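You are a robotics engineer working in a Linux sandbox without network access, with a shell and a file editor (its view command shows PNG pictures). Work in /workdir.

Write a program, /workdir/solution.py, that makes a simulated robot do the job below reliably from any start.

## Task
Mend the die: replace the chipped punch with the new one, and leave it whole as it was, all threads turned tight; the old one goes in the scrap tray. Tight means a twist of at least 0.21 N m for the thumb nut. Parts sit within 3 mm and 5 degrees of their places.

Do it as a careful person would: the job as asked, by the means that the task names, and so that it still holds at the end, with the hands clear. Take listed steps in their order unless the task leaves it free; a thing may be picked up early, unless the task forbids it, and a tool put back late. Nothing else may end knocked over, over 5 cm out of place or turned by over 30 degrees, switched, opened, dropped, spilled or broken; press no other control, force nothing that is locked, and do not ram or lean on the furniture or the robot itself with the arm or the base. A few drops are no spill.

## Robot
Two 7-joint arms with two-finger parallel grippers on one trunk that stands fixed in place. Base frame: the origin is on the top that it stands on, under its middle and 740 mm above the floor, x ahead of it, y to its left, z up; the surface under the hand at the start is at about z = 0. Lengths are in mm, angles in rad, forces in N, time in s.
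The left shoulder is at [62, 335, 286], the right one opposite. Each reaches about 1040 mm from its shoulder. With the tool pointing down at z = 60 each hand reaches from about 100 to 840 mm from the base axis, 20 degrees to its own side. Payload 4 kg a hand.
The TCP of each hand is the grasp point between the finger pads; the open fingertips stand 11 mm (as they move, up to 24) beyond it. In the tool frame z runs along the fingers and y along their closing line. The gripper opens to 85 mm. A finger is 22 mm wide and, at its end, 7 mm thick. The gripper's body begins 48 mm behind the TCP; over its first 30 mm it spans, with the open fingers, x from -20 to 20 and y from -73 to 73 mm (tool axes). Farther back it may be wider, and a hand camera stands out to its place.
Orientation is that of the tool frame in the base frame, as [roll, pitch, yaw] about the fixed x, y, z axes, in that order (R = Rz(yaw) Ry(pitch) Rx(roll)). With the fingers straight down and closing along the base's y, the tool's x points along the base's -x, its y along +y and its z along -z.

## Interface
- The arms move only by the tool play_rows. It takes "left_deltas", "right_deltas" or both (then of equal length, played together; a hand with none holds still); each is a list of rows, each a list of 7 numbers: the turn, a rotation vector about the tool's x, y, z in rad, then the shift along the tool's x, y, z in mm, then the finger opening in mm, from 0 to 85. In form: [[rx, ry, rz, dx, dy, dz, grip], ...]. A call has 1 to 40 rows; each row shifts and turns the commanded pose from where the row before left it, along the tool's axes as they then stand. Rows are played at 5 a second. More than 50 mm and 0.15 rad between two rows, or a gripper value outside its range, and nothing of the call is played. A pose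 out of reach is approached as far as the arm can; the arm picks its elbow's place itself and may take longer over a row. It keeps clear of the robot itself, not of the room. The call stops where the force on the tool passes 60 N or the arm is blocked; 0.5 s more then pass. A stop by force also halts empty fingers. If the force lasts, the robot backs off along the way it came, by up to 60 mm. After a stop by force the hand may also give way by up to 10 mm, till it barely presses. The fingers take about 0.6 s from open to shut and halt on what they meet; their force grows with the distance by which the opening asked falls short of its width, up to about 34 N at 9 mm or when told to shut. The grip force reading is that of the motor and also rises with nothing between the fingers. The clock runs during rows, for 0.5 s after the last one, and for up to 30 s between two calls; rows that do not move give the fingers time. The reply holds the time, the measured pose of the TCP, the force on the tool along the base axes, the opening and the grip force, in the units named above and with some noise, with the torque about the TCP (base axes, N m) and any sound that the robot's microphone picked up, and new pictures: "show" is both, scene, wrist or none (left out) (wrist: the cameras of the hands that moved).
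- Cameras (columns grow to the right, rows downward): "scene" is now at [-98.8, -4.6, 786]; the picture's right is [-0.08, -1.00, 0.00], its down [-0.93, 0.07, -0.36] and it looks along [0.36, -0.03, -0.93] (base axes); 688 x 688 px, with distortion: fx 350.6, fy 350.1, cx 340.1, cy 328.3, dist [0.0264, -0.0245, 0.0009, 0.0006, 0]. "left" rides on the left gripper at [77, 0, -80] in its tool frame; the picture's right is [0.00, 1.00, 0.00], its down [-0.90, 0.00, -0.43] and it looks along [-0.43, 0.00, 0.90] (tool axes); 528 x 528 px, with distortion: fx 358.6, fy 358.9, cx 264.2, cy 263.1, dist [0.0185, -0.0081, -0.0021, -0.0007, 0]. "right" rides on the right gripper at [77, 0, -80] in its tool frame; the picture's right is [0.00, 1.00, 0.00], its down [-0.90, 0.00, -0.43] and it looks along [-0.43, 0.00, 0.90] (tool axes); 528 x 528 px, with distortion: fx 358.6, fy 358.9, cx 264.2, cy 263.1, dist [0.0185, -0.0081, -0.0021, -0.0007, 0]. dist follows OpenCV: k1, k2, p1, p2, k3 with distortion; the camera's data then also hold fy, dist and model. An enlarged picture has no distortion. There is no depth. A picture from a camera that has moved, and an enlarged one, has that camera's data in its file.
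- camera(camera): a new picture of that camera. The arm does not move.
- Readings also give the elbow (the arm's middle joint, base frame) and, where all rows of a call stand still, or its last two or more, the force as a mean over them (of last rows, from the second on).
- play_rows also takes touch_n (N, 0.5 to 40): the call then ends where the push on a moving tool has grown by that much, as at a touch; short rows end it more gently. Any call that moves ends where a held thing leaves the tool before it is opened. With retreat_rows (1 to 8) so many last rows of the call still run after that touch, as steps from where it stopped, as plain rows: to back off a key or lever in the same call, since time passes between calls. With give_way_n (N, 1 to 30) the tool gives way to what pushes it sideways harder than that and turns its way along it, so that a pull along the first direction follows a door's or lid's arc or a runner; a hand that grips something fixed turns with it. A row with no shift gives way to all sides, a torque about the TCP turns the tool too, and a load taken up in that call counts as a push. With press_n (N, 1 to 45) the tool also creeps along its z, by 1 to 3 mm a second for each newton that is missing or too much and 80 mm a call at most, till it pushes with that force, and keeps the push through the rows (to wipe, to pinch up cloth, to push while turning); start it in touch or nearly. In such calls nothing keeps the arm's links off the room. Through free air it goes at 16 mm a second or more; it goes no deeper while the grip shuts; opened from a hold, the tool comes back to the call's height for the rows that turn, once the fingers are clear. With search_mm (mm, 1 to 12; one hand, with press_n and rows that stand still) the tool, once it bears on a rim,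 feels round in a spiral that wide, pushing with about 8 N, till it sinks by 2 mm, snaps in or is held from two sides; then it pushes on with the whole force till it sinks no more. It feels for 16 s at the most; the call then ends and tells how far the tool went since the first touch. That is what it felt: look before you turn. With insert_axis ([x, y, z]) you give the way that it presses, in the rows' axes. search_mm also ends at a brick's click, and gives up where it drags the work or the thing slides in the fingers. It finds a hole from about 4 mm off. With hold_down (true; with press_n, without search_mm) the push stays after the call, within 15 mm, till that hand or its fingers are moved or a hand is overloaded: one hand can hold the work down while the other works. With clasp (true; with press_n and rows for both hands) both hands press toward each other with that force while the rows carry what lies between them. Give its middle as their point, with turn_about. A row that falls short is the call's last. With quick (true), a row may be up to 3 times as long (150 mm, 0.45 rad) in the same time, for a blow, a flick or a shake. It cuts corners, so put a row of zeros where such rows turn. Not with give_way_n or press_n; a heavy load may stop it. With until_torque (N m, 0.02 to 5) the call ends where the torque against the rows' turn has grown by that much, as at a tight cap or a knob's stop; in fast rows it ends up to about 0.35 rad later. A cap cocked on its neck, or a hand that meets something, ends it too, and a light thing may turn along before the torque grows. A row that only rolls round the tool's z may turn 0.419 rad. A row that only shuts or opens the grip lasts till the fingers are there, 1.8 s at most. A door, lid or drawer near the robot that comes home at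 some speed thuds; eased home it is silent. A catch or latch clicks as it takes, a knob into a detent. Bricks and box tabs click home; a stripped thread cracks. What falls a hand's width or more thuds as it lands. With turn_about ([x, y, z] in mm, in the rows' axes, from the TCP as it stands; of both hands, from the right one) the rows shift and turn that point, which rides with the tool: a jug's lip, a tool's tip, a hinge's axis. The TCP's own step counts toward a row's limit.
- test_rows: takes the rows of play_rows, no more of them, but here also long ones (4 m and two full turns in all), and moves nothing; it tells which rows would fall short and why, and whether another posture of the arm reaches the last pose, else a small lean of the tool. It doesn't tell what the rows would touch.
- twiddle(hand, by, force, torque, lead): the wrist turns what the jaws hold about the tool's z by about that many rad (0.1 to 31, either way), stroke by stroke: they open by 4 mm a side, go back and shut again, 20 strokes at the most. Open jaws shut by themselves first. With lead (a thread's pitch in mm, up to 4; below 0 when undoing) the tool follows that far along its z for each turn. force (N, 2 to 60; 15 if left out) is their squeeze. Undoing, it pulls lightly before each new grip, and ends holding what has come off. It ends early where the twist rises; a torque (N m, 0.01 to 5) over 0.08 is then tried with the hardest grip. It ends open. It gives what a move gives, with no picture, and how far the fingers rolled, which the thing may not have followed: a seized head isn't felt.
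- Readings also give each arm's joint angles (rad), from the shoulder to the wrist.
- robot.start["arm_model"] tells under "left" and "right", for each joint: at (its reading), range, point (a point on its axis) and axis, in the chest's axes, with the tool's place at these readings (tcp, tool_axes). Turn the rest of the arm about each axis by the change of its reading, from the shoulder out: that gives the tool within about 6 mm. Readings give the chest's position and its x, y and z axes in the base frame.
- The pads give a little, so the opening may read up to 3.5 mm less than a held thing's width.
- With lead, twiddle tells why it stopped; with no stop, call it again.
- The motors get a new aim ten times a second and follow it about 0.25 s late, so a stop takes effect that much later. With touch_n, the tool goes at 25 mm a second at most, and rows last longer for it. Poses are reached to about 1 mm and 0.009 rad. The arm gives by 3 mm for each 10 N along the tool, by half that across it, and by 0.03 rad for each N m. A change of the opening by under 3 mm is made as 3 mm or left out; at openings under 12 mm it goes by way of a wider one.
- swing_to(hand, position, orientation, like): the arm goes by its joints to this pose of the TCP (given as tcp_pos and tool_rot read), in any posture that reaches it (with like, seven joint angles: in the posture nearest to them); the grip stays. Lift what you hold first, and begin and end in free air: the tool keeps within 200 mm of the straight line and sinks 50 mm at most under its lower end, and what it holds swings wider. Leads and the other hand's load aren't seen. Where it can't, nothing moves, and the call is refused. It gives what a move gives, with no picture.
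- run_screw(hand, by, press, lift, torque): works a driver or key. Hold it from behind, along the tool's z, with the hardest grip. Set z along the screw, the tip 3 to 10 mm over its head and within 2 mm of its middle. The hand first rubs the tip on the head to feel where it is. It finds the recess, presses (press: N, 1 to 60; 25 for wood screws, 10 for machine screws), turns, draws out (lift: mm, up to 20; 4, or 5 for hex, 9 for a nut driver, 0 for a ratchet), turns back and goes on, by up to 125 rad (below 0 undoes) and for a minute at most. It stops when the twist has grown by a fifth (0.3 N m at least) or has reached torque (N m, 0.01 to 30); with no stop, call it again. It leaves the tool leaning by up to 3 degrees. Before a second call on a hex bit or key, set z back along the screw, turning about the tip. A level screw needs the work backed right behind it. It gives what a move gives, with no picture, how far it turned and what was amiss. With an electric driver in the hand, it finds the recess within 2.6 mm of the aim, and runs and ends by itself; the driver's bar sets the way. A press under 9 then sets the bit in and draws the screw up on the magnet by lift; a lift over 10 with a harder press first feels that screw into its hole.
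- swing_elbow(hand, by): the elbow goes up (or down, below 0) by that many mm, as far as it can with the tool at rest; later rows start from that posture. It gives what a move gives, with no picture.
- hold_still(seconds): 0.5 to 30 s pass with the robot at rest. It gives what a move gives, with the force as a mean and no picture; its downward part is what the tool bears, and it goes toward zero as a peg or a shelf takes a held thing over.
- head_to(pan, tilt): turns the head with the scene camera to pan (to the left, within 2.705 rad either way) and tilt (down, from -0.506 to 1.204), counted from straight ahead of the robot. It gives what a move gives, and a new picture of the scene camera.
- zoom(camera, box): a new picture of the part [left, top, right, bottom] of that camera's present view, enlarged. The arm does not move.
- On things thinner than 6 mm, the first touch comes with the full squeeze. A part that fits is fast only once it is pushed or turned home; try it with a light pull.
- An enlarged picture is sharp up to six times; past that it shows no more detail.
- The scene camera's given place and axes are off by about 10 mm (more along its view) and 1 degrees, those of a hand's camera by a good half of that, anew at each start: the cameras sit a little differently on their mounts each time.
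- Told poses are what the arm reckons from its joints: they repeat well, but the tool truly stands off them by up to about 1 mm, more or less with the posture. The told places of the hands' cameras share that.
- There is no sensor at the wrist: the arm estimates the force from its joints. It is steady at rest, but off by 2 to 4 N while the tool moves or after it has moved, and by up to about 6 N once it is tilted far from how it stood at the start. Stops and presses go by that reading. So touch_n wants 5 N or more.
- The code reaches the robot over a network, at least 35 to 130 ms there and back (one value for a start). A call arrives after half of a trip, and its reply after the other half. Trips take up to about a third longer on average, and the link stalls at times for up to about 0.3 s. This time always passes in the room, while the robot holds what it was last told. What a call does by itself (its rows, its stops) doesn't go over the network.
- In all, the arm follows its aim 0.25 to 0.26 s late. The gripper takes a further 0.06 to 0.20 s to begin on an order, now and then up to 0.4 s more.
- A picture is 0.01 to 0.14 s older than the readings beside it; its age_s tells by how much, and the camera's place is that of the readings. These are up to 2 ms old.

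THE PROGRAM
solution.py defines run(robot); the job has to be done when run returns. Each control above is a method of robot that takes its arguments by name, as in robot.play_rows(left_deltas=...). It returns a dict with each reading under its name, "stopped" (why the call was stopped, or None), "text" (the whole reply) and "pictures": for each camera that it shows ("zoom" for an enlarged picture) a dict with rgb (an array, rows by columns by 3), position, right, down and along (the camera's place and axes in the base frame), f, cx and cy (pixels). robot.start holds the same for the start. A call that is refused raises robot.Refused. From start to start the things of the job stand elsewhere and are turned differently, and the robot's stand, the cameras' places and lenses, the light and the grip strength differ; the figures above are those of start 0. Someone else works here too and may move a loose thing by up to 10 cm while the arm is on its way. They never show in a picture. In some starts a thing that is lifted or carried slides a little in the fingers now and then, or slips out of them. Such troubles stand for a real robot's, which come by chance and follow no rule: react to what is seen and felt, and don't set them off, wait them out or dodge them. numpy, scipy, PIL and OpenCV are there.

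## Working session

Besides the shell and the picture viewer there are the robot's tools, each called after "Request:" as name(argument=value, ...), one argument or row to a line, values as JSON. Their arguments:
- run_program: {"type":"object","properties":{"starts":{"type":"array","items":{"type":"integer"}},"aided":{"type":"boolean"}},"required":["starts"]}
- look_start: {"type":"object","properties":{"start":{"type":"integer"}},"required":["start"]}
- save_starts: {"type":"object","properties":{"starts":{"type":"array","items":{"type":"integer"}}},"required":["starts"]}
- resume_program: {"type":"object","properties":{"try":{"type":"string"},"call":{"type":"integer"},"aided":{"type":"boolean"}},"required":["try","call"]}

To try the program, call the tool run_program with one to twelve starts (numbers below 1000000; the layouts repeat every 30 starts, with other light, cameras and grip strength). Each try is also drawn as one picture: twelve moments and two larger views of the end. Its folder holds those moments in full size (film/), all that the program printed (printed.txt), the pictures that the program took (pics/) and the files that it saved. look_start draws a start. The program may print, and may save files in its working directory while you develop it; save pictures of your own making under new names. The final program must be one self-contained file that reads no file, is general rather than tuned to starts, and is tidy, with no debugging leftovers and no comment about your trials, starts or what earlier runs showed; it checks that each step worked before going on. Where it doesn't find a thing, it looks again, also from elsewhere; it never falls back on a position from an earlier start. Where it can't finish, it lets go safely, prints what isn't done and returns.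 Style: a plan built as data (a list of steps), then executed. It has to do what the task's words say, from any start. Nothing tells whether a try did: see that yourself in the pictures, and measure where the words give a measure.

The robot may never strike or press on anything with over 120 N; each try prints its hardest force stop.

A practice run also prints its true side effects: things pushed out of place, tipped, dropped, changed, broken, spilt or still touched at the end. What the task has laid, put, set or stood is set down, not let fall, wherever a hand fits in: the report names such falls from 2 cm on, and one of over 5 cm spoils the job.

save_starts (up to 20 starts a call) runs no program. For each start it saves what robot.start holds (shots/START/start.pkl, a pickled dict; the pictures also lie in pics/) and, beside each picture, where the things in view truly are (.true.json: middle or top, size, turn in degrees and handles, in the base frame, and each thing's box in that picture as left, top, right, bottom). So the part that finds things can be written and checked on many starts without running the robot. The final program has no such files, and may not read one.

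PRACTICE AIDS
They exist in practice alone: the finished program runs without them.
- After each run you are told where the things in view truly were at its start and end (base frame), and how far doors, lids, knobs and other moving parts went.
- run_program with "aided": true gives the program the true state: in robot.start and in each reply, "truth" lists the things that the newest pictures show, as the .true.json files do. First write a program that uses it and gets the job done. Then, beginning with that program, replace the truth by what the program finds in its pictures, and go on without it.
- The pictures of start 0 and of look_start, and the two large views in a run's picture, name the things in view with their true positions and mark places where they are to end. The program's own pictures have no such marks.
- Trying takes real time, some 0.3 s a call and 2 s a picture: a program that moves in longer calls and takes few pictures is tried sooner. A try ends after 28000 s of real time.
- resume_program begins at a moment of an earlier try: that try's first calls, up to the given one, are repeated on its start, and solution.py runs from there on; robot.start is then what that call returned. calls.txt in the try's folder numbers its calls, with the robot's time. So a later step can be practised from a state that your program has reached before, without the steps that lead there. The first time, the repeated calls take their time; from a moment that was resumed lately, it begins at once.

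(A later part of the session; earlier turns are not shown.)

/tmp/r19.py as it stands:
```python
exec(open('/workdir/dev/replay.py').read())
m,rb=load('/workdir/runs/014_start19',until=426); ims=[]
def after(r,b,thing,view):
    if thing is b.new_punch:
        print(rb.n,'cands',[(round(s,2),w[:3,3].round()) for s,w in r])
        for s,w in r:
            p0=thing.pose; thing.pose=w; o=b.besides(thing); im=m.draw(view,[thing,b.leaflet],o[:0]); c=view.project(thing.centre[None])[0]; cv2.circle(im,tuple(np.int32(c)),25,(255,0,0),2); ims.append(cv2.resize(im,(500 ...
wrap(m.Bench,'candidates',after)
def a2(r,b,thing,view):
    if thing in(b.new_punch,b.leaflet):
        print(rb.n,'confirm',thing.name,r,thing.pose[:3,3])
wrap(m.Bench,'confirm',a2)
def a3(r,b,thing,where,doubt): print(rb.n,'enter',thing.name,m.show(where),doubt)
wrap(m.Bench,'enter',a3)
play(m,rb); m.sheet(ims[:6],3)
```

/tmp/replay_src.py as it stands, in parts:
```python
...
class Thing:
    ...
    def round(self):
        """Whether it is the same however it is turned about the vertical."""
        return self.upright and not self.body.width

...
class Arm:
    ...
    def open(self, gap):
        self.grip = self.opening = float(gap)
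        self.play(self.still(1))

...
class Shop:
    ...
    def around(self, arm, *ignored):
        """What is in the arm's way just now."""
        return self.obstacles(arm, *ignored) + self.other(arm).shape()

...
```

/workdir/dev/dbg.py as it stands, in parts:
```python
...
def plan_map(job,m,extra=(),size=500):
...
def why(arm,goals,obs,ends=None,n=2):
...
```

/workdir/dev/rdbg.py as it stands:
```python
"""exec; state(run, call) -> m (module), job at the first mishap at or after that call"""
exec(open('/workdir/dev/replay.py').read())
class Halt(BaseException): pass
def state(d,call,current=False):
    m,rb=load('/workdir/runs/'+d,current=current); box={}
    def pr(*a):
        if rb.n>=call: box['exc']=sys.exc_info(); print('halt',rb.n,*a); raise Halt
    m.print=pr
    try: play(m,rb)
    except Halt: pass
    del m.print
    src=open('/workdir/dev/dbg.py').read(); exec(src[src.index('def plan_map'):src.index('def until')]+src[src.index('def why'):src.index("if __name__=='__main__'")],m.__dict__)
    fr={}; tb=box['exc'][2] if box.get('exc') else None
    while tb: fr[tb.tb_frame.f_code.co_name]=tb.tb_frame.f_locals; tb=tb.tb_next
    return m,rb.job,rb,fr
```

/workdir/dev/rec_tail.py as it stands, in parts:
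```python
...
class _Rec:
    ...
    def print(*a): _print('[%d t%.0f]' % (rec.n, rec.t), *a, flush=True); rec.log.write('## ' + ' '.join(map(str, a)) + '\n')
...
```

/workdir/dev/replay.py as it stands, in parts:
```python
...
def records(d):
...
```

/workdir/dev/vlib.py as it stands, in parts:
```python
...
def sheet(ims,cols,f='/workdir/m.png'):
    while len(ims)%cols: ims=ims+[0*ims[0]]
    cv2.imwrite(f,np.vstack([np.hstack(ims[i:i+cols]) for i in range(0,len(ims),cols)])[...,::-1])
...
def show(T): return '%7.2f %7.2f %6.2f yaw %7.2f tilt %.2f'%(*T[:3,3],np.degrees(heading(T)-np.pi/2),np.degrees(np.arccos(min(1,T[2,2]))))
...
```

View /workdir/m.png

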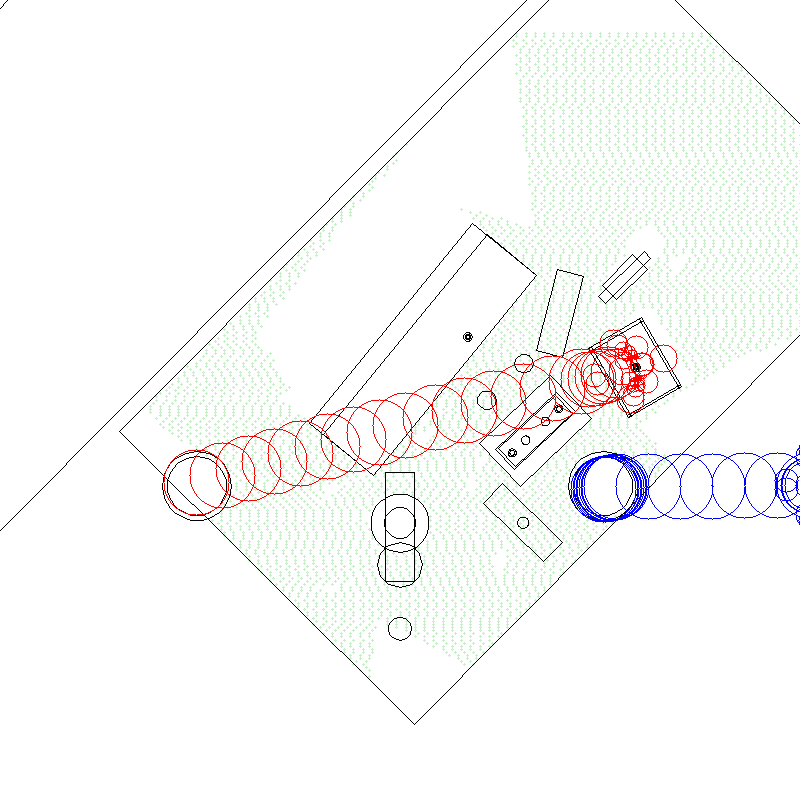

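```bash
cd /workdir && kill -- -$(cat /tmp/bash_jobs.1000/3737b4596b50/pid); sed -i 's/until=426/until=423/' /tmp/r19.py; OMP_NUM_THREADS=1 timeout 300 python3 /tmp/r19.py
```

```text
[0] look round
2 enter die  145.59 -231.67   0.00 yaw  -45.97 tilt 0.00 25
2 enter leaflet  289.43  -39.59 132.50 yaw  -39.20 tilt 63.03 25
2 enter scrap tray  248.66 -391.28  -0.00 yaw   31.07 tilt 0.00 25
2 enter rack  408.09 -378.45  -0.00 yaw  -43.90 tilt 0.00 25
10 enter die  145.49 -231.79   0.00 yaw  -45.98 tilt 0.00 25
10 enter leaflet  277.67  -48.99 132.50 yaw  -39.24 tilt 63.03 25
10 enter scrap tray  248.82 -391.21  -0.00 yaw   30.96 tilt 0.00 25
10 enter rack  408.24 -378.43  -0.00 yaw  -44.07 tilt 0.00 25
[10] take stock of the bench
33 enter leaflet  282.32  -37.47 132.50 yaw  -39.26 tilt 63.03 10
[33] find the scrap tray
[33] find the new punch
45 cands []
45 cands [(np.float64(0.85), array([ 399., -434.,    0.])), (np.float64(0.85), array([ 399., -434.,   -0.])), (np.float64(0.82), array([ 399., -434.,    0.])), (np.float64(0.57), array([ 393., -428.,    3.]))]
45 cands [(np.float64(0.88), array([ 399., -434.,    0.])), (np.float64(0.88), array([ 399., -434.,   -0.])), (np.float64(0.85), array([ 399., -434.,   -0.])), (np.float64(0.85), array([ 399., -434.,   -0.]))]
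45 cands [(np.float64(0.81), array([ 308., -115.,    0.])), (np.float64(0.9), array([ 366., -163.,    0.])), (np.float64(0.81), array([ 308., -115.,    0.])), (np.float64(0.81), array([ 356., -160.,   -0.])), (np.float64(0.79), array([ 366., -163.,    0.])), (np.float64(0.8), array([ 308., -115.,   -0.]))]
45 cands [(np.float64(0.78), array([ 399., -434.,   -0.])), (np.float64(0.9), array([ 365., -162.,    0.])), (np.float64(0.81), array([ 308., -115.,    0.])), (np.float64(0.8), array([ 308., -115.,    0.])), (np.float64(0.62), array([ 356., -160.,   -0.]))]
45 cands [(np.float64(0.84), array([ 399., -434.,    0.])), (np.float64(0.72), array([ 104., -176.,   -0.])), (np.float64(0.84), array([ 399., -434.,   -0.])), (np.float64(0.84), array([ 399., -434.,   -0.])), (np.float64(0.77), array([ 105., -175.,    0.]))]
45 cands [(np.float64(0.8), array([ 308., -115.,    0.])), (np.float64(0.8), array([ 308., -115.,    0.])), (np.float64(0.9), array([ 366., -163.,    0.])), (np.float64(0.81), array([ 356., -161.,    0.]))]
45 cands [(np.float64(0.6), array([ 365., -162.,    0.])), (np.float64(0.8), array([ 308., -115.,    0.])), (np.float64(0.7), array([ 104., -176.,   -0.])), (np.float64(0.82), array([ 299., -113.,    0.])), (np.float64(0.81), array([ 356., -160.,   -0.]))]
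45 cands [(np.float64(0.8), array([ 308., -115.,    0.])), (np.float64(0.61), array([ 106., -175.,   -0.])), (np.float64(0.81), array([ 299., -113.,    0.])), (np.float64(0.81), array([ 308., -115.,   -0.])), (np.float64(0.63), array([ 105., -175.,    0.]))]
45 cands []
45 cands []
45 cands [(np.float64(0.61), array([ 104., -176.,   -0.])), (np.float64(0.65), array([ 105., -175.,    0.]))]
45 enter new punch  365.49 -162.37   0.00 yaw    0.00 tilt 0.00 10
49 confirm new punch False [ 365.49 -162.37    0.  ]
50 cands [(np.float64(0.66), array([ 359., -158.,    0.])), (np.float64(0.72), array([ 303., -111.,    0.])), (np.float64(0.66), array([ 359., -158.,    0.])), (np.float64(0.72), array([ 303., -111.,    0.])), (np.float64(0.73), array([ 302., -110.,   -0.]))]
50 enter new punch  302.45 -110.22  -0.00 yaw    0.00 tilt 0.00 1
[50] unscrew the first nut
[185] unscrew the second nut
[316] lift off the shank plate
[352] lift off the backing plate
[388] put the chipped punch in the scrap tray
```

View /workdir/m.png

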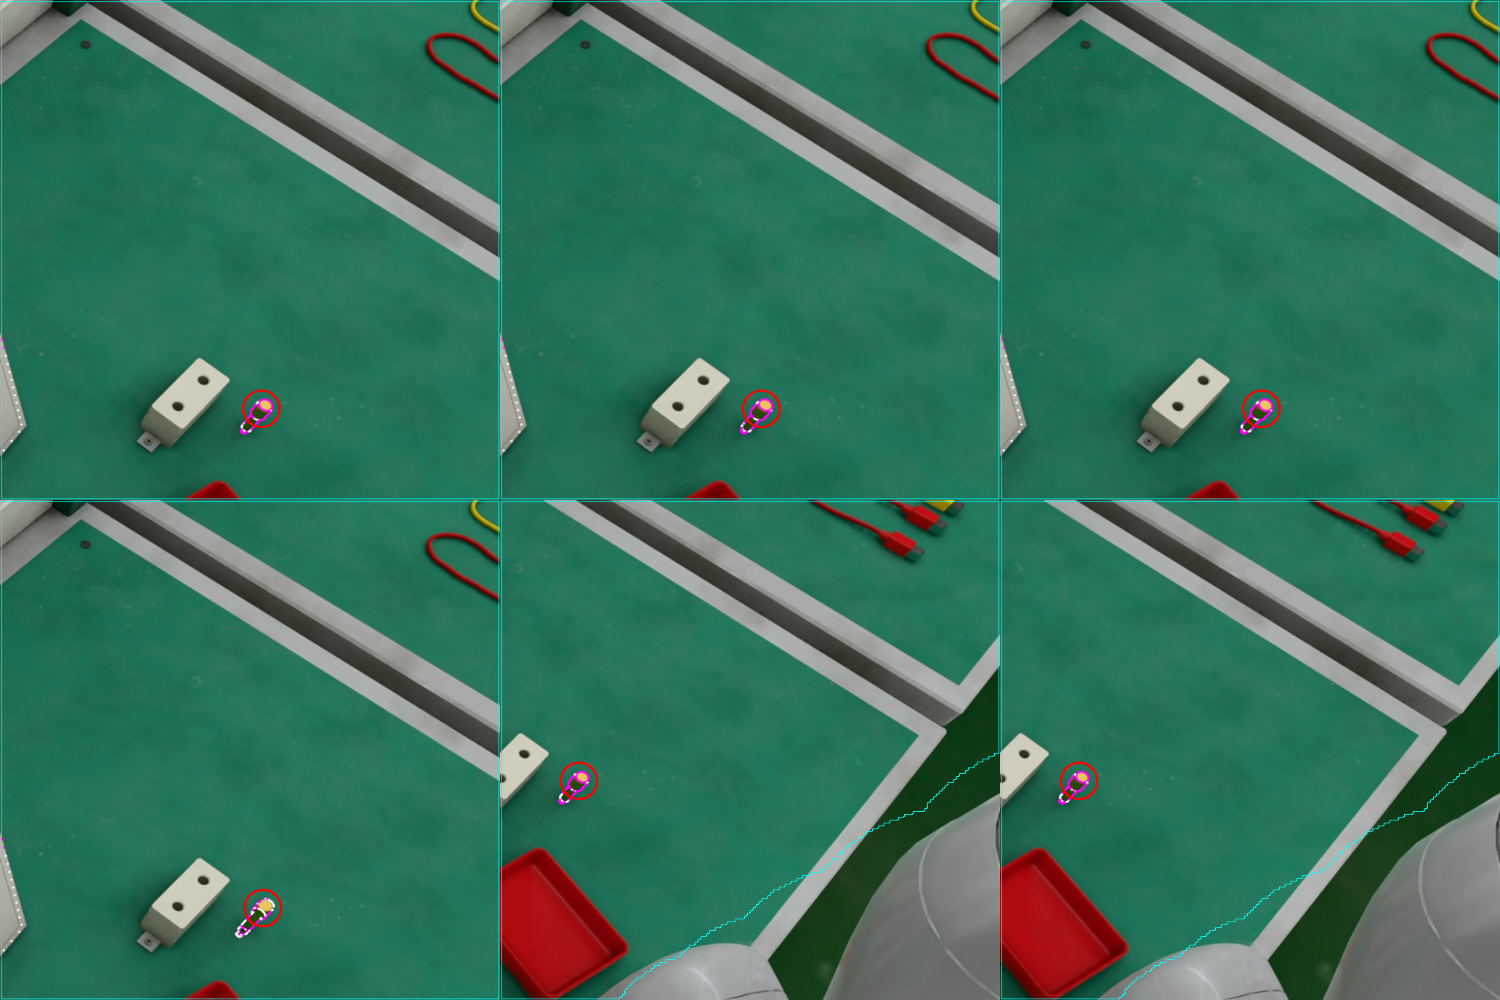

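```bash
cd /workdir && grep -n "" runs/014_start14/log.txt | sed -n '/## put in the new/,$p' | cut -d: -f2- | cut -c1-210 | head -34; cat > /tmp/r14.py <<'EOF'
exec(open('/workdir/dev/rdbg.py').read())
m,job,rb,fr=state('014_start14',470); b=job.bench; p=b.new_punch
print(list(fr)); f=fr['travel']; arm=f['self']; print(m.show(p.pose), p.local[:3])
f=fr['put']; print('targets',len(f['targets']),f['targets'][0,:3].round(2),f['drop'],f['carrier'])
f=fr['get_over']; m.why(arm,f['above'],job.around(arm),n=2); m.why(arm,f['behind'],job.around(arm),n=2)
m.sheet([m.plan_map(job,None,f['above'][:6],size=800)],1)
EOF
OMP_NUM_THREADS=1 timeout 400 python3 /tmp/r14.py
```

```text
## put in the new punch
460 t713.1 R1460 play_rows [play<open<hover<take] l [183.6, -88.1, 104.3] rot [-3.14, 0.01, -1.29] F [1.7, 1.8, -1.4] tz -0.11 gap 27.6 gf 0.1  
461 t715.7 R1462 play_rows [play<follow<move<travel] l [183.7, -87.1, 340.8] rot [-3.14, 0.01, -1.29] F [1.4, 0.9, -0.4] tz -0.03 gap 27.6 gf 0.0  
462 t717.8 R1463 swing_to [swing<travel<get_over<hover] l [126.0, 113.8, 340.0] rot [3.14, 0.01, -1.29] F [0.9, -0.7, 1.0] tz 0.09 gap 27.6 gf 0.1  
463 t722.2 R1465 swing_to [swing<travel<get_over<hover] l [39.5, 112.0, 333.3] rot [-2.88, -0.07, -0.65] F [-0.2, 0.2, 1.0] tz -0.11 gap 27.6 gf 0.1  
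464 t726.7 R1467 swing_to [swing<travel<get_over<hover] l [-47.1, 132.4, 339.8] rot [3.14, -0.52, 0.02] F [-0.2, 0.0, 0.1] tz -0.03 gap 27.6 gf 0.0  
465 t727.6 R1467 swing_to [swing<travel<get_over<hover] l [-34.7, 156.6, 339.7] rot [3.14, -0.52, 0.02] F [-0.4, 0.3, 0.1] tz -0.04 gap 27.6 gf 0.0  
466 t727.6 R1467 test_rows [accepts<travel<get_over<hover] every row is in reach  
467 t729.6 R1468 play_rows [play<follow<move<travel] l [-33.3, 157.9, 171.0] rot [3.14, -0.52, 0.02] F [-1.0, 0.2, -0.1] tz -0.04 gap 27.6 gf 0.0  
468 t729.6 R1469 zoom [view<locate<hover<take] left [179, 244, 334, 399]  
469 t734.9 R1471 play_rows [play<approach<straddle<take] l [-34.9, 156.7, 57.2] rot [-3.14, -0.53, 0.03] F [-0.8, 0.6, 0.7] tz 0.06 gap 27.6 gf 0.1  
470 t734.9 R1472 zoom [view<locate<straddle<take] left [116, 201, 386, 471]  
471 t736.0 R1473 play_rows [play<follow<move<align] l [-34.6, 155.8, 56.2] rot [-3.14, -0.52, 0.03] F [-0.1, 0.5, 0.8] tz 0.0 gap 27.6 gf 0.1  
472 t738.5 R1474 play_rows [play<feel<straddle<take] l [-34.8, 155.7, 28.5] rot [-3.14, -0.52, 0.03] F [0.9, 0.4, -0.4] tz 0.06 gap 27.6 gf 0.1  
473 t739.7 R1475 play_rows [play<shut<take<bring] l [-34.8, 155.7, 28.4] rot [-3.14, -0.52, 0.03] F [0.9, 0.2, -0.6] tz 0.07 gap 13.6 gf 43.6  
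474 t740.6 R1475 play_rows [play<shut<take<bring] l [-34.8, 155.7, 28.4] rot [-3.14, -0.52, 0.03] F [0.9, 0.3, -0.4] tz 0.06 gap 13.6 gf 44.4  
475 t742.6 R1477 play_rows [play<feel<draw<take] l [-34.7, 155.4, 34.2] rot [-3.14, -0.52, 0.03] F [0.5, 0.5, -0.9] tz -0.19 gap 13.6 gf 43.7  
476 t744.0 R1478 play_rows [play<feel<draw<take] l [-34.8, 155.6, 44.8] rot [-3.14, -0.52, 0.03] F [0.4, -0.2, -1.2] tz -0.14 gap 13.6 gf 44.2  
477 t744.0 R1478 zoom [view<check_hold<put<bring] left [90, 190, 405, 505]  
##   the left arm finds no way there
478 t751.1 R1485 play_rows [play<feel<recover] l [-35.0, 156.2, 174.6] rot [-3.14, -0.52, 0.03] F [-0.3, 1.9, -0.6] tz -0.3 gap 13.6 gf 43.9  
479 t751.1 R1485 zoom [view<check_hold<put<bring] left [91, 189, 407, 505]  
##   the new punch cannot be put there as it is held
480 t751.1 R1486 zoom [view<check_hold<put<bring] left [91, 189, 406, 504]  
##   the new punch cannot be put there as it is held
481 t751.1 R1487 zoom [view<check_hold<put<recover] left [91, 189, 406, 504]  
##   the left arm finds no way there
482 t751.1 R1493 zoom [view<check_hold<put<bring] left [91, 189, 406, 504]  
##   the new punch cannot be put there as it is held
483 t751.1 R1494 zoom [view<check_hold<put<bring] left [91, 189, 406, 504]  
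##   the new punch cannot be put there as it is held
484 t751.1 R1494 zoom [view<check_hold<put<recover] left [91, 189, 406, 504]  
##   the left arm finds no way there
485 t751.1 R1501 zoom [view<check_hold<put<bring] left [91, 190, 406, 505]  
halt 477   the left arm finds no way there
['perform', 'put_on', 'bring', 'put', 'get_over', 'travel']
   8.09  156.95  20.36 yaw -178.03 tilt 84.08 [[-0.58  0.   -0.81 25.1 ]
 [ 0.    1.   -0.    0.3 ]
 [ 0.81 -0.   -0.58 42.53]]
targets 2 [[ -0.87   0.5    0.   100.  ]
 [ -0.5   -0.87   0.   -50.  ]
 [  0.     0.     1.     0.  ]] 1 None
  left q [ 2.63  0.64  0.16  2.33  0.34  0.64 -2.83] at [-34.8 155.6  44.8] ngoals 2 load new punch
  goal [117.16 -39.94 191.2 ] lean 0.95 q [ 0.48  0.57 -0.34  2.09 -0.88  1.03 -0.64]
     44 swing:pole-60 | 170 swing:pole-51 | 210 swing:pole-48 | 270 swing:pole-40 | 340 swing:pole-30 | 420 swing:pole-18
  goal [110.06 -67.16 191.2 ] lean 0.95 q [ 1.27  1.01 -0.05  1.01 -0.2   2.04 -0.27]
     44 swing:strain,swing:pole-74,fall:strain | 170 swing:strain,swing:pole-63,fall:strain | 210 swing:strain,swing:pole-68,fall:strain | 270 swing:strain,swing:pole-68,fall:strain | 340 swing:strain,swing:pole-62,fall:strain | 420 swing:strain,swing:pole-70,fall:strain
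  left q [ 2.63  0.64  0.16  2.33  0.34  0.64 -2.83] at [-34.8 155.6  44.8] ngoals 2 load new punch
  goal [138.32 -27.89 123.71] lean 0.95 q [ 0.4   0.76 -0.36  2.09 -0.84  0.91 -0.51]
     44 swing:pole-63 | 170 swing:pole-55 | 210 swing:pole-49 | 270 swing:pole-42 | 340 swing:pole-32 | 420 swing:pole-19
  goal [122.11 -88.32 123.71] lean 0.95 q [ 1.27  1.16 -0.04  0.9  -0.18  2.   -0.25]
     44 swing:column-63 | 170 swing:strain,swing:pole-69,fall:strain | 210 swing:strain,swing:pole-59,fall:strain | 270 swing:strain,swing:pole-71,fall:strain | 340 swing:strain,swing:pole-61,fall:strain | 420 short
```

View /workdir/m.png

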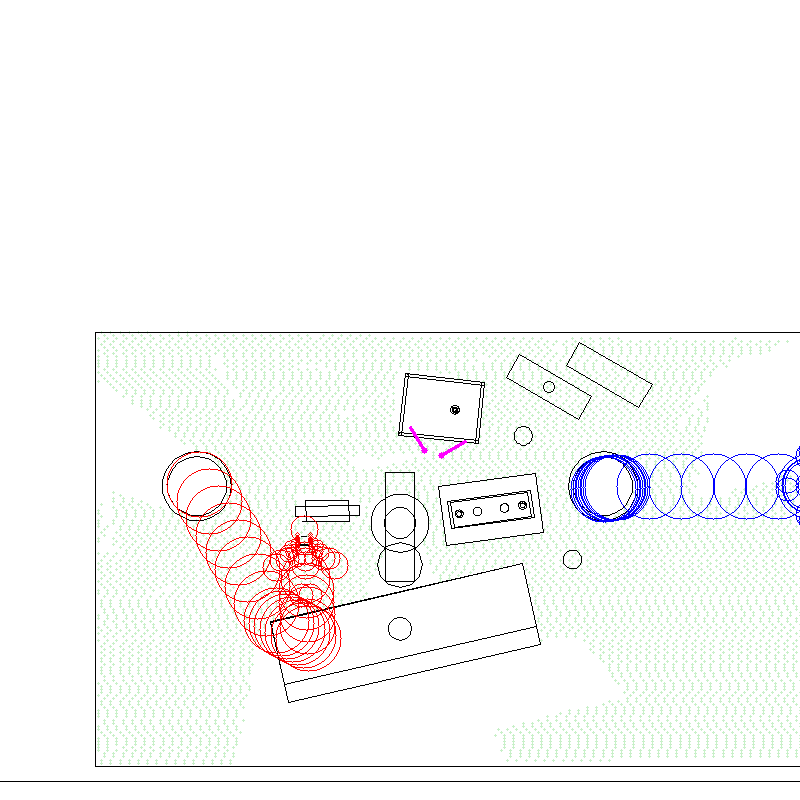

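```bash
cd /workdir && cat > /tmp/q.py <<'EOF'
exec(open('/workdir/dev/replay.py').read())
for d in sorted(glob.glob('/workdir/runs/014_*')):
    R=records(d); L=[l for l in open(d+'/log.txt') if l[0]!='#']; out=[]
    for (name,k,r),l in zip(R[1:],L):
        if name=='play_rows' and '<roll<' in l:
            h=next(x[:-7] for x in k if x.endswith('_deltas')); out.append((int(l.split()[0]),h[0],*r[h+'_joint angles'],*r[h+'_elbow']))
    Q=np.array([o[2:] for o in out]); print(d[-10:],'q3 range',Q[:,2].min(),Q[:,2].max(),'q7',Q[:,6].min(),Q[:,6].max(),'elbow z min',Q[:,9].min())
    if d.endswith('19'):
        for o in out[:12]: print('   ',o)
    T=[r['truth'] for n,k,r in R if isinstance(r,dict) and r.get('truth')]
print(T[-1][:3])
EOF
python3 /tmp/q.py | cut -c1-900
```

```text
014_start1 q3 range -1.093 0.75 q7 -2.951 2.998 elbow z min 518.9
14_start14 q3 range -0.6 0.719 q7 -2.386 2.929 elbow z min 596.0
14_start19 q3 range -0.346 0.738 q7 -2.988 0.127 elbow z min 550.0
    (64, 'l', 1.335, 0.679, -0.216, 1.527, 0.171, 0.951, -0.016, 127.0, 75.9, 613.6)
    (72, 'l', 1.873, 0.74, 0.698, 1.543, -0.524, 1.044, -2.958, -19.1, 54.1, 594.1)
    (74, 'l', 1.325, 0.682, -0.227, 1.515, 0.169, 0.967, -0.007, 130.0, 74.9, 613.0)
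    (79, 'l', 1.892, 0.745, 0.73, 1.548, -0.546, 1.049, -2.937, -24.1, 54.1, 592.0)
    (81, 'l', 1.34, 0.677, -0.202, 1.518, 0.15, 0.962, 0.019, 125.1, 75.0, 613.9)
    (89, 'l', 1.88, 0.747, 0.714, 1.538, -0.534, 1.058, -2.934, -21.1, 53.0, 591.9)
    (91, 'l', 1.344, 0.682, -0.206, 1.51, 0.162, 0.97, -0.002, 125.0, 74.0, 612.9)
    (98, 'l', 1.883, 0.742, 0.712, 1.543, -0.531, 1.049, -2.95, -21.9, 54.0, 593.0)
    (100, 'l', 1.34, 0.674, -0.211, 1.524, 0.169, 0.956, -0.007, 125.1, 77.0, 615.0)
    (105, 'l', 1.874, 0.737, 0.7, 1.539, -0.522, 1.052, -2.946, -19.3, 55.0, 595.1)
    (107, 'l', 1.328, 0.679, -0.223, 1.51, 0.168, 0.974, -0.003, 128.0, 76.1, 613.9)
    (115, 'l', 1.895, 0.745, 0.737, 1.543, -0.545, 1.059, -2.936, -25.1, 53.9, 592.1)
014_start2 q3 range -1.107 0.515 q7 -2.717 3.011 elbow z min 580.8
14_start23 q3 range -1.489 0.501 q7 -2.944 2.941 elbow z min 577.8
014_start4 q3 range -0.717 0.981 q7 -3.037 2.466 elbow z min 557.9
[{'name': 'die base', 'centre': [250.0, 142.0, 57.0], 'size': [160.0, 96.0, 114.0], 'yaw': -141.0, 'tilt': 0, 'foot_top_z': [0.0, 115.0]}, {'name': 'die spring', 'centre': [290.0, 174.0, 40.0], 'size': [21.0, 20.0, 40.0], 'yaw': -141.0, 'tilt': 0, 'foot_top_z': [20.0, 60.0]}, {'name': 'die spring', 'centre': [209.0, 109.0, 40.0], 'size': [21.0, 20.0, 40.0], 'yaw': -141.0, 'tilt': 0, 'foot_top_z': [20.0, 60.0]}]
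```

```bash
cd /workdir && cat > /tmp/q.py <<'EOF'
exec(open('/workdir/dev/replay.py').read())
for d in sorted(glob.glob('/workdir/runs/014_*')):
    R=records(d); last={}
    for i,(n,k,r) in enumerate(R):
        if isinstance(r,dict):
            for t in r.get('truth') or []:
                if 'nut' in t['name']: last[tuple(np.round(np.array(t['centre'][:2])/20))]=(i,t)
    print(d[-10:],[(i,{k:v for k,v in t.items() if k not in('name','size','foot_top_z','box')}) for i,t in sorted(last.values(),key=lambda e:e[0])[-2:]])
EOF
python3 /tmp/q.py | cut -c1-700; export OMP_NUM_THREADS=1; python3 dev/dbg.py 8:2 12:2
```

```text
014_start1 [(782, {'centre': [207.0, -151.0, 105.0], 'yaw': -17.0, 'tilt': 0}), (782, {'centre': [207.0, -255.0, 105.0], 'yaw': -18.0, 'tilt': 0})]
14_start14 [(498, {'centre': [141.0, -201.0, 8.0], 'yaw': -125.0, 'tilt': 0}), (498, {'centre': [-60.0, -282.0, 8.0], 'yaw': 105.0, 'tilt': 0})]
14_start19 [(428, {'centre': [259.0, -202.0, 8.0], 'yaw': 152.0, 'tilt': 0}), (428, {'centre': [200.0, -142.0, 8.0], 'yaw': -87.0, 'tilt': 0})]
014_start2 [(1173, {'centre': [42.0, -201.0, 105.0], 'yaw': 5.0, 'tilt': 0}), (1173, {'centre': [82.0, -105.0, 105.0], 'yaw': 117.0, 'tilt': 0})]
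14_start23 [(1022, {'centre': [97.0, -200.0, 105.0], 'yaw': 131.0, 'tilt': 0}), (1022, {'centre': [115.0, -98.0, 105.0], 'yaw': 87.0, 'tilt': 0})]
014_start4 [(789, {'centre': [290.0, 175.0, 105.0], 'yaw': -74.0, 'tilt': 0}), (789, {'centre': [209.0, 109.0, 105.0], 'yaw': -37.0, 'tilt': 0})]
8 t186 unscrew the first nut | neither hand gets at the first nut | perform>take_off>unscrew>strokes>reach_nut [(182, 'SHORT right 0.007')]
  right q [ 1.87  0.27  0.92  2.13 -0.28  0.86 -3.04] at [196.  -43.6 175. ] ngoals 23 load None
  goal [196.03 -43.64 200.4 ] lean 0.00 q [ 1.11  0.16 -0.01  2.06  0.    0.92 -0.08]
     175 rise:strain,swing:strain | 210 rise:strain,swing:strain | 270 rise:strain,swing:strain | 340 rise:strain,swing:strain | 420 rise:strain,swing:strain
  goal [196.03 -43.64 200.4 ] lean 0.00 q [ 1.11  0.16 -0.01  2.06  0.    0.92  0.18]
     175 rise:strain,swing:strain | 210 rise:strain,swing:strain | 270 rise:strain,swing:strain | 340 rise:strain,swing:strain | 420 rise:strain,swing:strain
12 t352 unscrew the second nut | neither hand gets at the second nut | perform>take_off>unscrew>strokes>reach_nut [(348, 'SHORT right 0.005'), (351, 'SHORT right 0.006')]
  right q [ 0.95  0.2   0.9   2.21 -0.21  0.82 -3.05] at [ 346.1 -275.6  171.7] ngoals 23 load None
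  goal [ 346.14 -275.63  200.4 ] lean 0.00 q [ 0.17  0.11 -0.01  2.13  0.    0.9   0.08]
     171 rise:strain,swing:strain | 210 rise:strain,swing:strain | 270 rise:strain,swing:strain | 340 rise:strain,swing:strain | 420 rise:strain,swing:strain
  goal [ 346.14 -275.63  200.4 ] lean 0.00 q [ 0.17  0.11 -0.01  2.13  0.    0.9  -0.18]
     171 rise:strain,swing:strain | 210 rise:strain,swing:strain | 270 rise:strain,swing:strain | 340 rise:strain,swing:strain | 420 rise:strain,swing:strain
```

View /workdir/m.png

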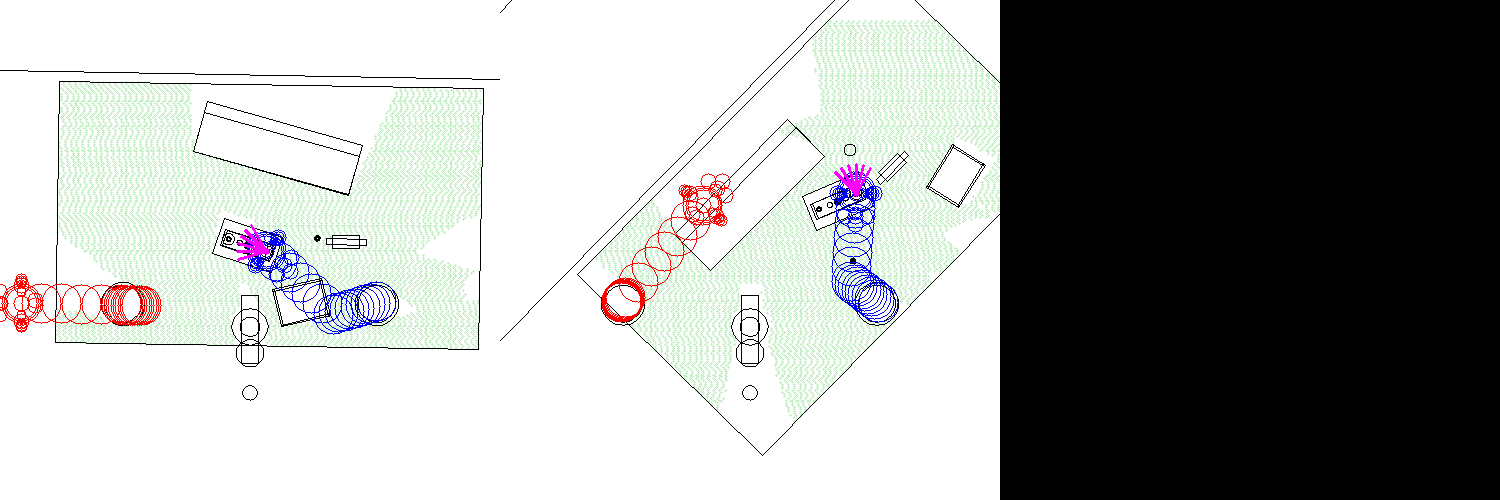

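```bash
cd /workdir && grep -rl "N m" runs/*/printed.txt runs/*/calls.txt 2>/dev/null | head; for s in 1 2 4 23; do echo "== $s"; grep -E "resistance|screw_down" runs/014_start$s/log.txt | grep -v zoom | tail -14 | awk '{for(i=1;i<=NF;i++){if($i=="tz")tz=$(i+1); if($i=="gap")g=$(i+1); if($i=="gf"){gf=$(i+1);j=i+2}} s=""; for(k=j;k<=NF&&k<j+9;k++)s=s" "$k; printf "%s:%s(g%s)%s | ",$1,tz,g,s} END{print "gf",gf}'; done; grep -h "sound\|heard" runs/014_*/log.txt | cut -c1-200 | head
```

```text
== 1
765:0.05(g28.8) | 766:0.03(g28.8) | 767:0.1(g28.8) | 768:-0.23(g28.8) stopped in row 6 (left hand): the torque grew | 769:0.37(g28.8) | 770:0.28(g29.2) | 771:0.63(g29.2) | 772:0.74(g29.2) | 773:0.12(g43.2) | 774:-0.08(g43.2) | 775:0.08(g43.2) | 776:0.19(g43.2) | 777:0.05(g43.2) | 779:0.08(g43.2) | gf 0.2
== 2
1152:0.06(g43.2) | 1156:-0.17(g30.0) | 1157:0.01(g30.0) | 1158:-0.27(g30.0) stopped in row 2 (right hand): the torque grew | 1159:0.18(g29.6) | 1160:-0.02(g29.2) | 1161:0.27(g28.9) | 1162:0.41(g28.9) | 1163:-0.06(g43.2) | 1164:-0.05(g43.2) | 1165:-0.03(g43.2) | 1166:-0.04(g43.2) | 1167:-0.08(g43.2) | 1169:-0.06(g43.2) | gf 0.0
== 4
769:-0.07(g42.8) | 772:-0.01(g29.6) | 773:-0.02(g29.6) | 774:-0.31(g29.2) stopped in row 28 (left hand): the torque grew | 775:0.38(g29.2) | 776:0.44(g29.6) | 777:0.21(g30.0) | 778:0.07(g30.0) | 779:-0.1(g42.8) | 780:-0.11(g42.8) | 781:-0.12(g42.8) | 782:-0.14(g42.8) | 783:-0.05(g42.8) | 785:-0.1(g42.8) | gf 0.0
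== 23
998:-0.08(g42.8) | 1004:-0.04(g29.9) | 1005:-0.04(g29.9) | 1006:-0.17(g28.8) stopped in row 35 (right hand): the torque grew | 1007:0.3(g29.2) | 1008:0.39(g29.2) | 1009:0.33(g29.2) | 1010:0.42(g29.2) | 1011:-0.03(g43.2) | 1012:-0.06(g43.2) | 1013:-0.08(g43.2) | 1014:-0.05(g43.2) | 1015:-0.07(g43.2) | 1017:-0.24(g43.2) | gf 0.0
```

View /workdir/runs/014_start2/film.png

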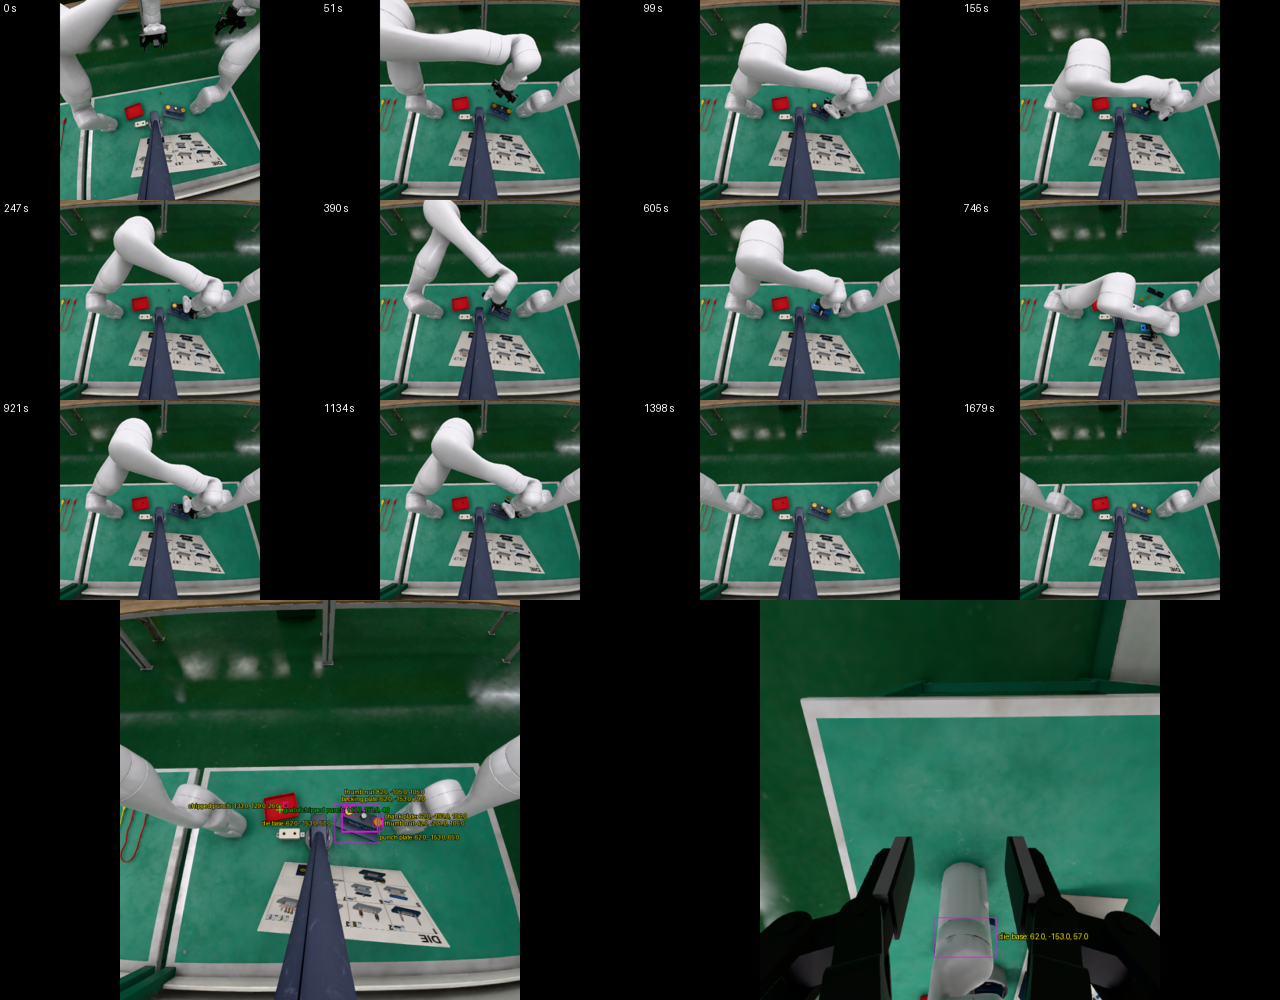

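```bash
cd /workdir && ls; grep -rIl -i "twist\|0\.46" --include=*.txt --include=*.json --include=*.md . 2>/dev/null | head; ls runs/012_start0 runs/011_start0 | head -30; tail -12 runs/011_start0/printed.txt | cut -c1-300; python3 - <<'EOF'
exec(open('/workdir/dev/replay.py').read())
R=records('/workdir/runs/014_start1'); print(R[-1][2]['text'][:1500]); print(R[-1][2].keys())
EOF
```

```text
__pycache__
data
dev
m.png
m2.png
m3.png
old
pics
rect0.png
rect15.png
runs
shots
solution.py
src
start0
./shots/3/pics/000_scene.json
./runs/014_start1/pics/272_zoom.json
./runs/014_start1/pics/263_zoom.json
./runs/014_start1/pics/264_zoom.json
./runs/014_start23/log.txt
./runs/014_start23/pics/369_zoom.json
./runs/014_start23/pics/366_zoom.json
./runs/014_start23/pics/367_zoom.json
./runs/014_start23/pics/378_zoom.json
./runs/014_start2/log.txt
runs/011_start0:
calls.txt
film
film.png
pics
printed.txt
solution.py

runs/012_start0:
calls.txt
film
film.png
log.txt
pics
printed.txt
rec.pkl
solution.py
head pan, tilt: [-0.075, 1.201]
like [ 1.04   0.19  -0.005  1.669  0.001  1.282  0.025] got [ 0.993  0.195 -0.063  1.663  0.014  1.288  0.01 ] off [ 0.215 -0.232 -0.001] [-0.001  0.005 -0.003] dt 7.3 real 4.3 None
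like [-0.005  0.195 -0.002  1.565  0.     1.381  0.074] got [ 0.035  0.195  0.051  1.566 -0.012  1.384  0.086] off [ 0.013 -0.2   -0.1  ] [-0.002  0.002 -0.003] dt 3.4 real 2.7 None
like [ 1.04   0.19  -0.005  1.669  0.001  1.282  0.025] got [ 1.007  0.192 -0.045  1.667  0.009  1.286  0.017] off [0.368 0.256 0.299] [-0.002  0.002  0.   ] dt 3.4 real 1.9 None
like [ 1.041  0.19  -0.005  1.669  0.001  1.282  2.525] got [ 0.991  0.192 -0.066  1.669  0.014  1.279  2.51 ] off [ 0.041 -0.091 -0.4  ] [-0.     0.002 -0.002] dt 8.0 real 4.8 None
like [ 0.946  0.074 -0.008  1.807  0.001  1.26   2.617] got [ 0.909  0.072 -0.045  1.812  0.002  1.255  2.613] off [-0.035  0.316 -0.399] [ 0.004  0.003 -0.002] dt 1.2 real 1.1 None
like [ 0.574  0.183 -0.036  1.99  -0.081  1.462  2.989] got [ 0.56   0.185 -0.049  1.99  -0.08   1.463  2.991] off [-0.179 -0.034 -0.327] [ 0.001 -0.003  0.003] dt 1.9 real 1.1 None
like [ 0.647  0.189 -0.024  1.982 -0.044  1.468 -0.085] got [ 0.646  0.19  -0.023  1.979 -0.045  1.471 -0.084] off [-0.271 -0.016  0.719] [-0.002  0.001 -0.002] dt 9.6 real 4.9 None
1.439976692199707 ['stopped', 'text', '1.01 times; it has an f, cx and cy of its own', 'pictures'] {'position': array([ 289.5, -143.7,  283.6]), 'right': array([ 0.538, -0.843, -0.001]), 'down': array([-0.492, -0.315,  0.812]), 'along': array([-0.684, -0.436, -0.584]), 'f': 361.1, 'cx': 263.6, 'cy':
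1.4864747524261475 {'position': array([-98.6,  -0.1, 786. ]), 'right': array([-0.003, -1.   ,  0.   ]), 'down': array([-0.932,  0.002, -0.362]), 'along': array([ 0.362, -0.001, -0.932]), 'f': 350.6, 'cx': 340.1, 'cy': 328.3, 'fy': 350.1, 'dist': array([ 0.026, -0.025,  0.001,  0.001,  0.   ]), 'mode
0.7981648445129395 {'position': array([-98.6,  -0.1, 786. ]), 'right': array([-0.003, -1.   ,  0.   ]), 'down': array([-0.932,  0.002, -0.362]), 'along': array([ 0.362, -0.001, -0.932]), 'f': 326.5, 'cx': 340.1, 'cy': 325.5, 'age_s': 0.034}
0.11885261535644531 ['stopped', 'text', 'every row is in reach', 'pictures'] every row is in reach
every row is in reach
dict_keys(['stopped', 'text', 'every row is in reach', 'truth', 'pictures'])
```

```bash
cd /workdir && for r in 006_start0 008_start30 009_start30 010_start30; do echo "== $r"; tail -8 runs/$r/printed.txt | cut -c1-260; done; python3 - <<'EOF'
exec(open('/workdir/dev/replay.py').read())
R=records('/workdir/runs/014_start1'); print(R[-1][2]['truth']); print([r['text'] for n,k,r in R if n=='play_rows'][-8][:1200])
EOF
```

```text
== 006_start0
fingers rolled: -9.442
strokes: 6 ['stopped', 'text', 't', 'chest position', 'chest axes', 'head pan, tilt', 'fingers rolled', 'strokes', 'truth', 'pictures']
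tw |t 341.7 [162.3, -19.6, 142.4] [-3.141, 0.005, -0.892] F [1.5, 0.0, -2.5] T [0.39, 0.21, 0.01] gap 29.7 33.5 q [0.34, 0.984, -1.625, 2.11, 1.031, 1.316, 2.995] it has come off its thread and is still held
160.10238695144653 , tilt: [-0.075, 1.201]
fingers rolled: -7.348
strokes: 6
stopped: it has come off its thread and is still held ['stopped', 'text', 't', 'chest position', 'chest axes', 'head pan, tilt', 'fingers rolled', 'strokes', 'truth', 'pictures']
go [162.3 -19.6 167.4] |t 342.9 [162.3, -19.9, 167.3] [-3.141, 0.005, -0.892] F [2.6, -0.1, -2.9] T [0.34, 0.21, -0.05] gap 29.7 33.2 q [0.335, 1.026, -1.744, 2.072, 1.014, 1.445, 2.971] None
== 008_start30
go [241.1  48.1 166.6] |t 210.7 [240.5, 47.4, 167.0] [-3.141, -0.002, -1.316] F [0.5, -1.0, -1.0] T [-0.04, 0.06, 0.03] gap 30.0 39.8 q [0.363, 1.178, -1.726, 1.787, 1.152, 1.63, 2.775] None
[{'name': 'thumb nut', 'centre': [241.0, 47.0, 145.0], 'size': [30.0, 30.0, 15.0], 'yaw': -74.0, 'tilt': 2, 'foot_top_z': [137.0, 153.0]}, {'name': 'thumb nut', 'centre': [329.0, -131.0, 8.0], 'size': [30.0, 30.0, 15.0], 'yaw': -157.0, 'tilt': 0, 'foot_top_z':
go [ 330. -200.  165.] |t 213.2 [331.0, -199.8, 165.3] [-3.136, -0.003, -2.442] F [0.2, 0.2, -0.8] T [-0.22, 0.01, 0.12] gap 30.0 39.8 q [-0.464, 1.086, -1.836, 2.145, 1.025, 1.518, 2.112] None
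go [ 330. -200.   32.] |t 215.4 [330.4, -198.9, 32.6] [-3.14, 0.002, -2.443] F [-0.4, -1.8, -1.3] T [0.15, -0.2, 0.12] gap 30.0 39.4 q [-0.379, 1.312, -1.529, 2.306, 1.407, 1.37, 1.936] None
go [ 330. -200.   20.] |t 216.5 [330.4, -199.2, 29.8] [-3.14, 0.0, -2.442] F [1.1, -1.4, -0.2] T [0.07, 0.12, 0.1] gap 30.0 39.7 q [-0.377, 1.316, -1.52, 2.307, 1.414, 1.367, 1.936] stopped in row 3 (right hand): the force on the tool changed by as much as was
go [ 330.4 -199.2   29.8] |t 218.6 [330.5, -199.2, 29.8] [-3.14, 0.0, -2.442] F [1.5, -1.0, -0.8] T [0.07, 0.13, 0.1] gap 42.0 0.1 q [-0.377, 1.316, -1.52, 2.307, 1.415, 1.367, 1.936] None
go [ 330. -200.   60.] |t 219.3 [329.2, -199.7, 60.4] [3.133, 0.005, -2.442] F [0.2, -0.5, -1.1] T [-0.14, 0.07, 0.05] gap 42.0 0.1 q [-0.41, 1.255, -1.595, 2.292, 1.316, 1.372, 1.981] None
go [ 330. -200.  170.] |t 220.7 [329.5, -200.4, 169.1] [-3.14, 0.002, -2.45] F [1.2, 0.4, -0.9] T [-0.21, 0.03, 0.13] gap 42.0 0.0 q [-0.48, 1.068, -1.84, 2.145, 1.011, 1.504, 2.117] None
== 009_start30
set t275.8 p 151.9 150.4 25.4 F 0.8 -1.4 -1.5 Tz 0.11 g 44.0 44.4 stopped in row 3 (right hand): the force on the tool changed by as much as  
    [('backing plate', 155.0, 146.0, 9.0, -140.0, 0)]
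    [('punch plate', 202.0, 13.0, 65.0, -140.0, 0), ('pilot pin', 219.0, 27.0, 62.0, -140.0, 0), ('pilot pin', 185.0, -1.0, 62.0, -140.0, 0), ('punch', 230.0, -116.0, 22.0, 126.0, 0), ('chipped punch', 202.0, 13.0, 62.0, -140.0, 0)]
[{'name': 'punch plate', 'centre': [202.0, 13.0, 65.0], 'size': [136.0, 44.0, 10.0], 'yaw': -140.0, 'tilt': 0, 'foot_top_z': [60.0, 70.0]}, {'name': 'pilot pin', 'centre': [219.0, 27.0, 62.0], 'size': [14.0, 14.0, 44.0], 'yaw': -140.0, 'tilt': 0, 'foot_top_z':
punch down t285.8 p 202.5 13.7 95.9 F 0.2 -0.7 1.4 Tz 0.1 g 29.6 0.0  
shut t287.2 p 202.5 13.6 95.9 F 0.5 -0.7 1.7 Tz 0.09 g 14.0 43.9  
lift t288.8 p 203.4 14.1 134.9 F 0 -2 -0.9 Tz 0.03 g 14.0 42.9  
    [('punch plate', 202.0, 13.0, 65.0, -140.0, 0), ('punch', 230.0, -116.0, 22.0, 126.0, 0), ('chipped punch', 202.0, 13.0, 151.0, -139.0, 1)]
== 010_start30
regrip t619.1 p 241.2 46.8 123.8 F 0.9 -1.4 -0.6 Tz 0.15 g 29.1 43.9  
tight0.6 t626.4 p 240.3 46.9 123.7 F 0.1 0.8 -0.1 Tz 0.36 g 29.6 43.6  
turned -0.5899999999999999 
    [('die base', 202.0, 13.0, 57.0, -140.0, 0), ('thumb nut', 242.0, 47.0, 105.0, -127.0, 0), ('thumb nut', 162.0, -20.0, 105.0, -125.0, 0)]
regrip t630.4 p 241 46.7 125.2 F 2.5 -2.4 2.7 Tz 0.06 g 29.6 44.3  
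tight0.9 t635.8 p 240.2 47 124.3 F 0.2 -1.4 1.3 Tz 0.42 g 29.6 43.6  
turned 5.691 
    [('die base', 202.0, 13.0, 57.0, -140.0, 0), ('thumb nut', 242.0, 47.0, 105.0, -128.0, 0), ('thumb nut', 162.0, -20.0, 105.0, -125.0, 0)]
[{'name': 'die base', 'centre': [207.0, -203.0, 57.0], 'size': [160.0, 96.0, 114.0], 'yaw': -90.0, 'tilt': 0, 'foot_top_z': [0.0, 115.0]}, {'name': 'die spring', 'centre': [207.0, -255.0, 40.0], 'size': [21.0, 20.0, 40.0], 'yaw': -90.0, 'tilt': 0, 'foot_top_z': [20.0, 60.0]}, {'name': 'punch plate', 'centre': [207.0, -203.0, 65.0], 'size': [136.0, 44.0, 10.0], 'yaw': -90.0, 'tilt': 0, 'foot_top_z': [60.0, 70.0]}, {'name': 'punch', 'centre': [207.0, -203.0, 62.0], 'size': [14.0, 14.0, 44.0], 'yaw': -178.0, 'tilt': 0, 'foot_top_z': [40.0, 84.0]}, {'name': 'backing plate', 'centre': [207.0, -202.0, 79.0], 'size': [136.0, 44.0, 18.0], 'yaw': -90.0, 'tilt': 0, 'foot_top_z': [70.0, 88.0]}, {'name': 'shank plate', 'centre': [207.0, -203.0, 106.0], 'size': [136.0, 44.0, 36.0], 'yaw': -90.0, 'tilt': 0, 'foot_top_z': [88.0, 124.0]}, {'name': 'thumb nut', 'centre': [207.0, -151.0, 105.0], 'size': [30.0, 30.0, 15.0], 'yaw': -17.0, 'tilt': 0, 'foot_top_z': [98.0, 113.0]}, {'name': 'thumb nut', 'centre': [207.0, -255.0, 105.0], 'size': [30.0, 30.0, 15.0], 'yaw': -18.0, 'tilt': 0, 'foot_top_z': [98.0, 113.0]}, {'name': 'scrap tray', 'top': [344.0, -570.0, 4.0], 'size': [120.0, 90.0], 'yaw': -32.0}, {'name': 'leaflet', 'centre': [448.0, -91.0, 133.0], 'size': [420.0, 193.0, 265.0], 'yaw': -49.0, 'tilt': 0, 'foot_top_z': [0.0, 265.0]}]
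t: 1242.6
left_tcp_pos: [208.2, -253.7, 124.0]
left_tool_rot: [3.14, 0.005, -2.667]
left_contact_force: [-0.6, -1.6, -0.8]
left_ft_torque: [0.53, -0.02, 0.63]
left_finger_gap: 29.2
left_grip_force: 42.8
left_joint angles: [1.152, 0.888, -0.372, 1.133, 0.316, 1.176, 1.147]
left_elbow: [198.1, 36.1, 552.9]
right_tcp_pos: [61.3, -665.3, 376.2]
right_tool_rot: [3.141, 0.002, -1.569]
right_contact_force: [1.2, 0.2, -1.1]
right_ft_torque: [-0.07, 0.13, -0.08]
right_finger_gap: 43.7
right_grip_force: 0.0
right_joint angles: [-1.454, 0.049, 0.124, 1.587, -0.005, 1.508, 0.009]
right_elbow: [56.9, -352.1, 706.0]
left joints allow a turn about the tool's z of: [2.269, -4.887]
chest position: [-0.1, -0.1, 285.9]
chest axes: [[1.0, 0.0, 0.0], [0.0, 1.0, 0.0], [0.0, 0.0, 1.0]]
head pan, tilt: [0.0, 1.199]
```

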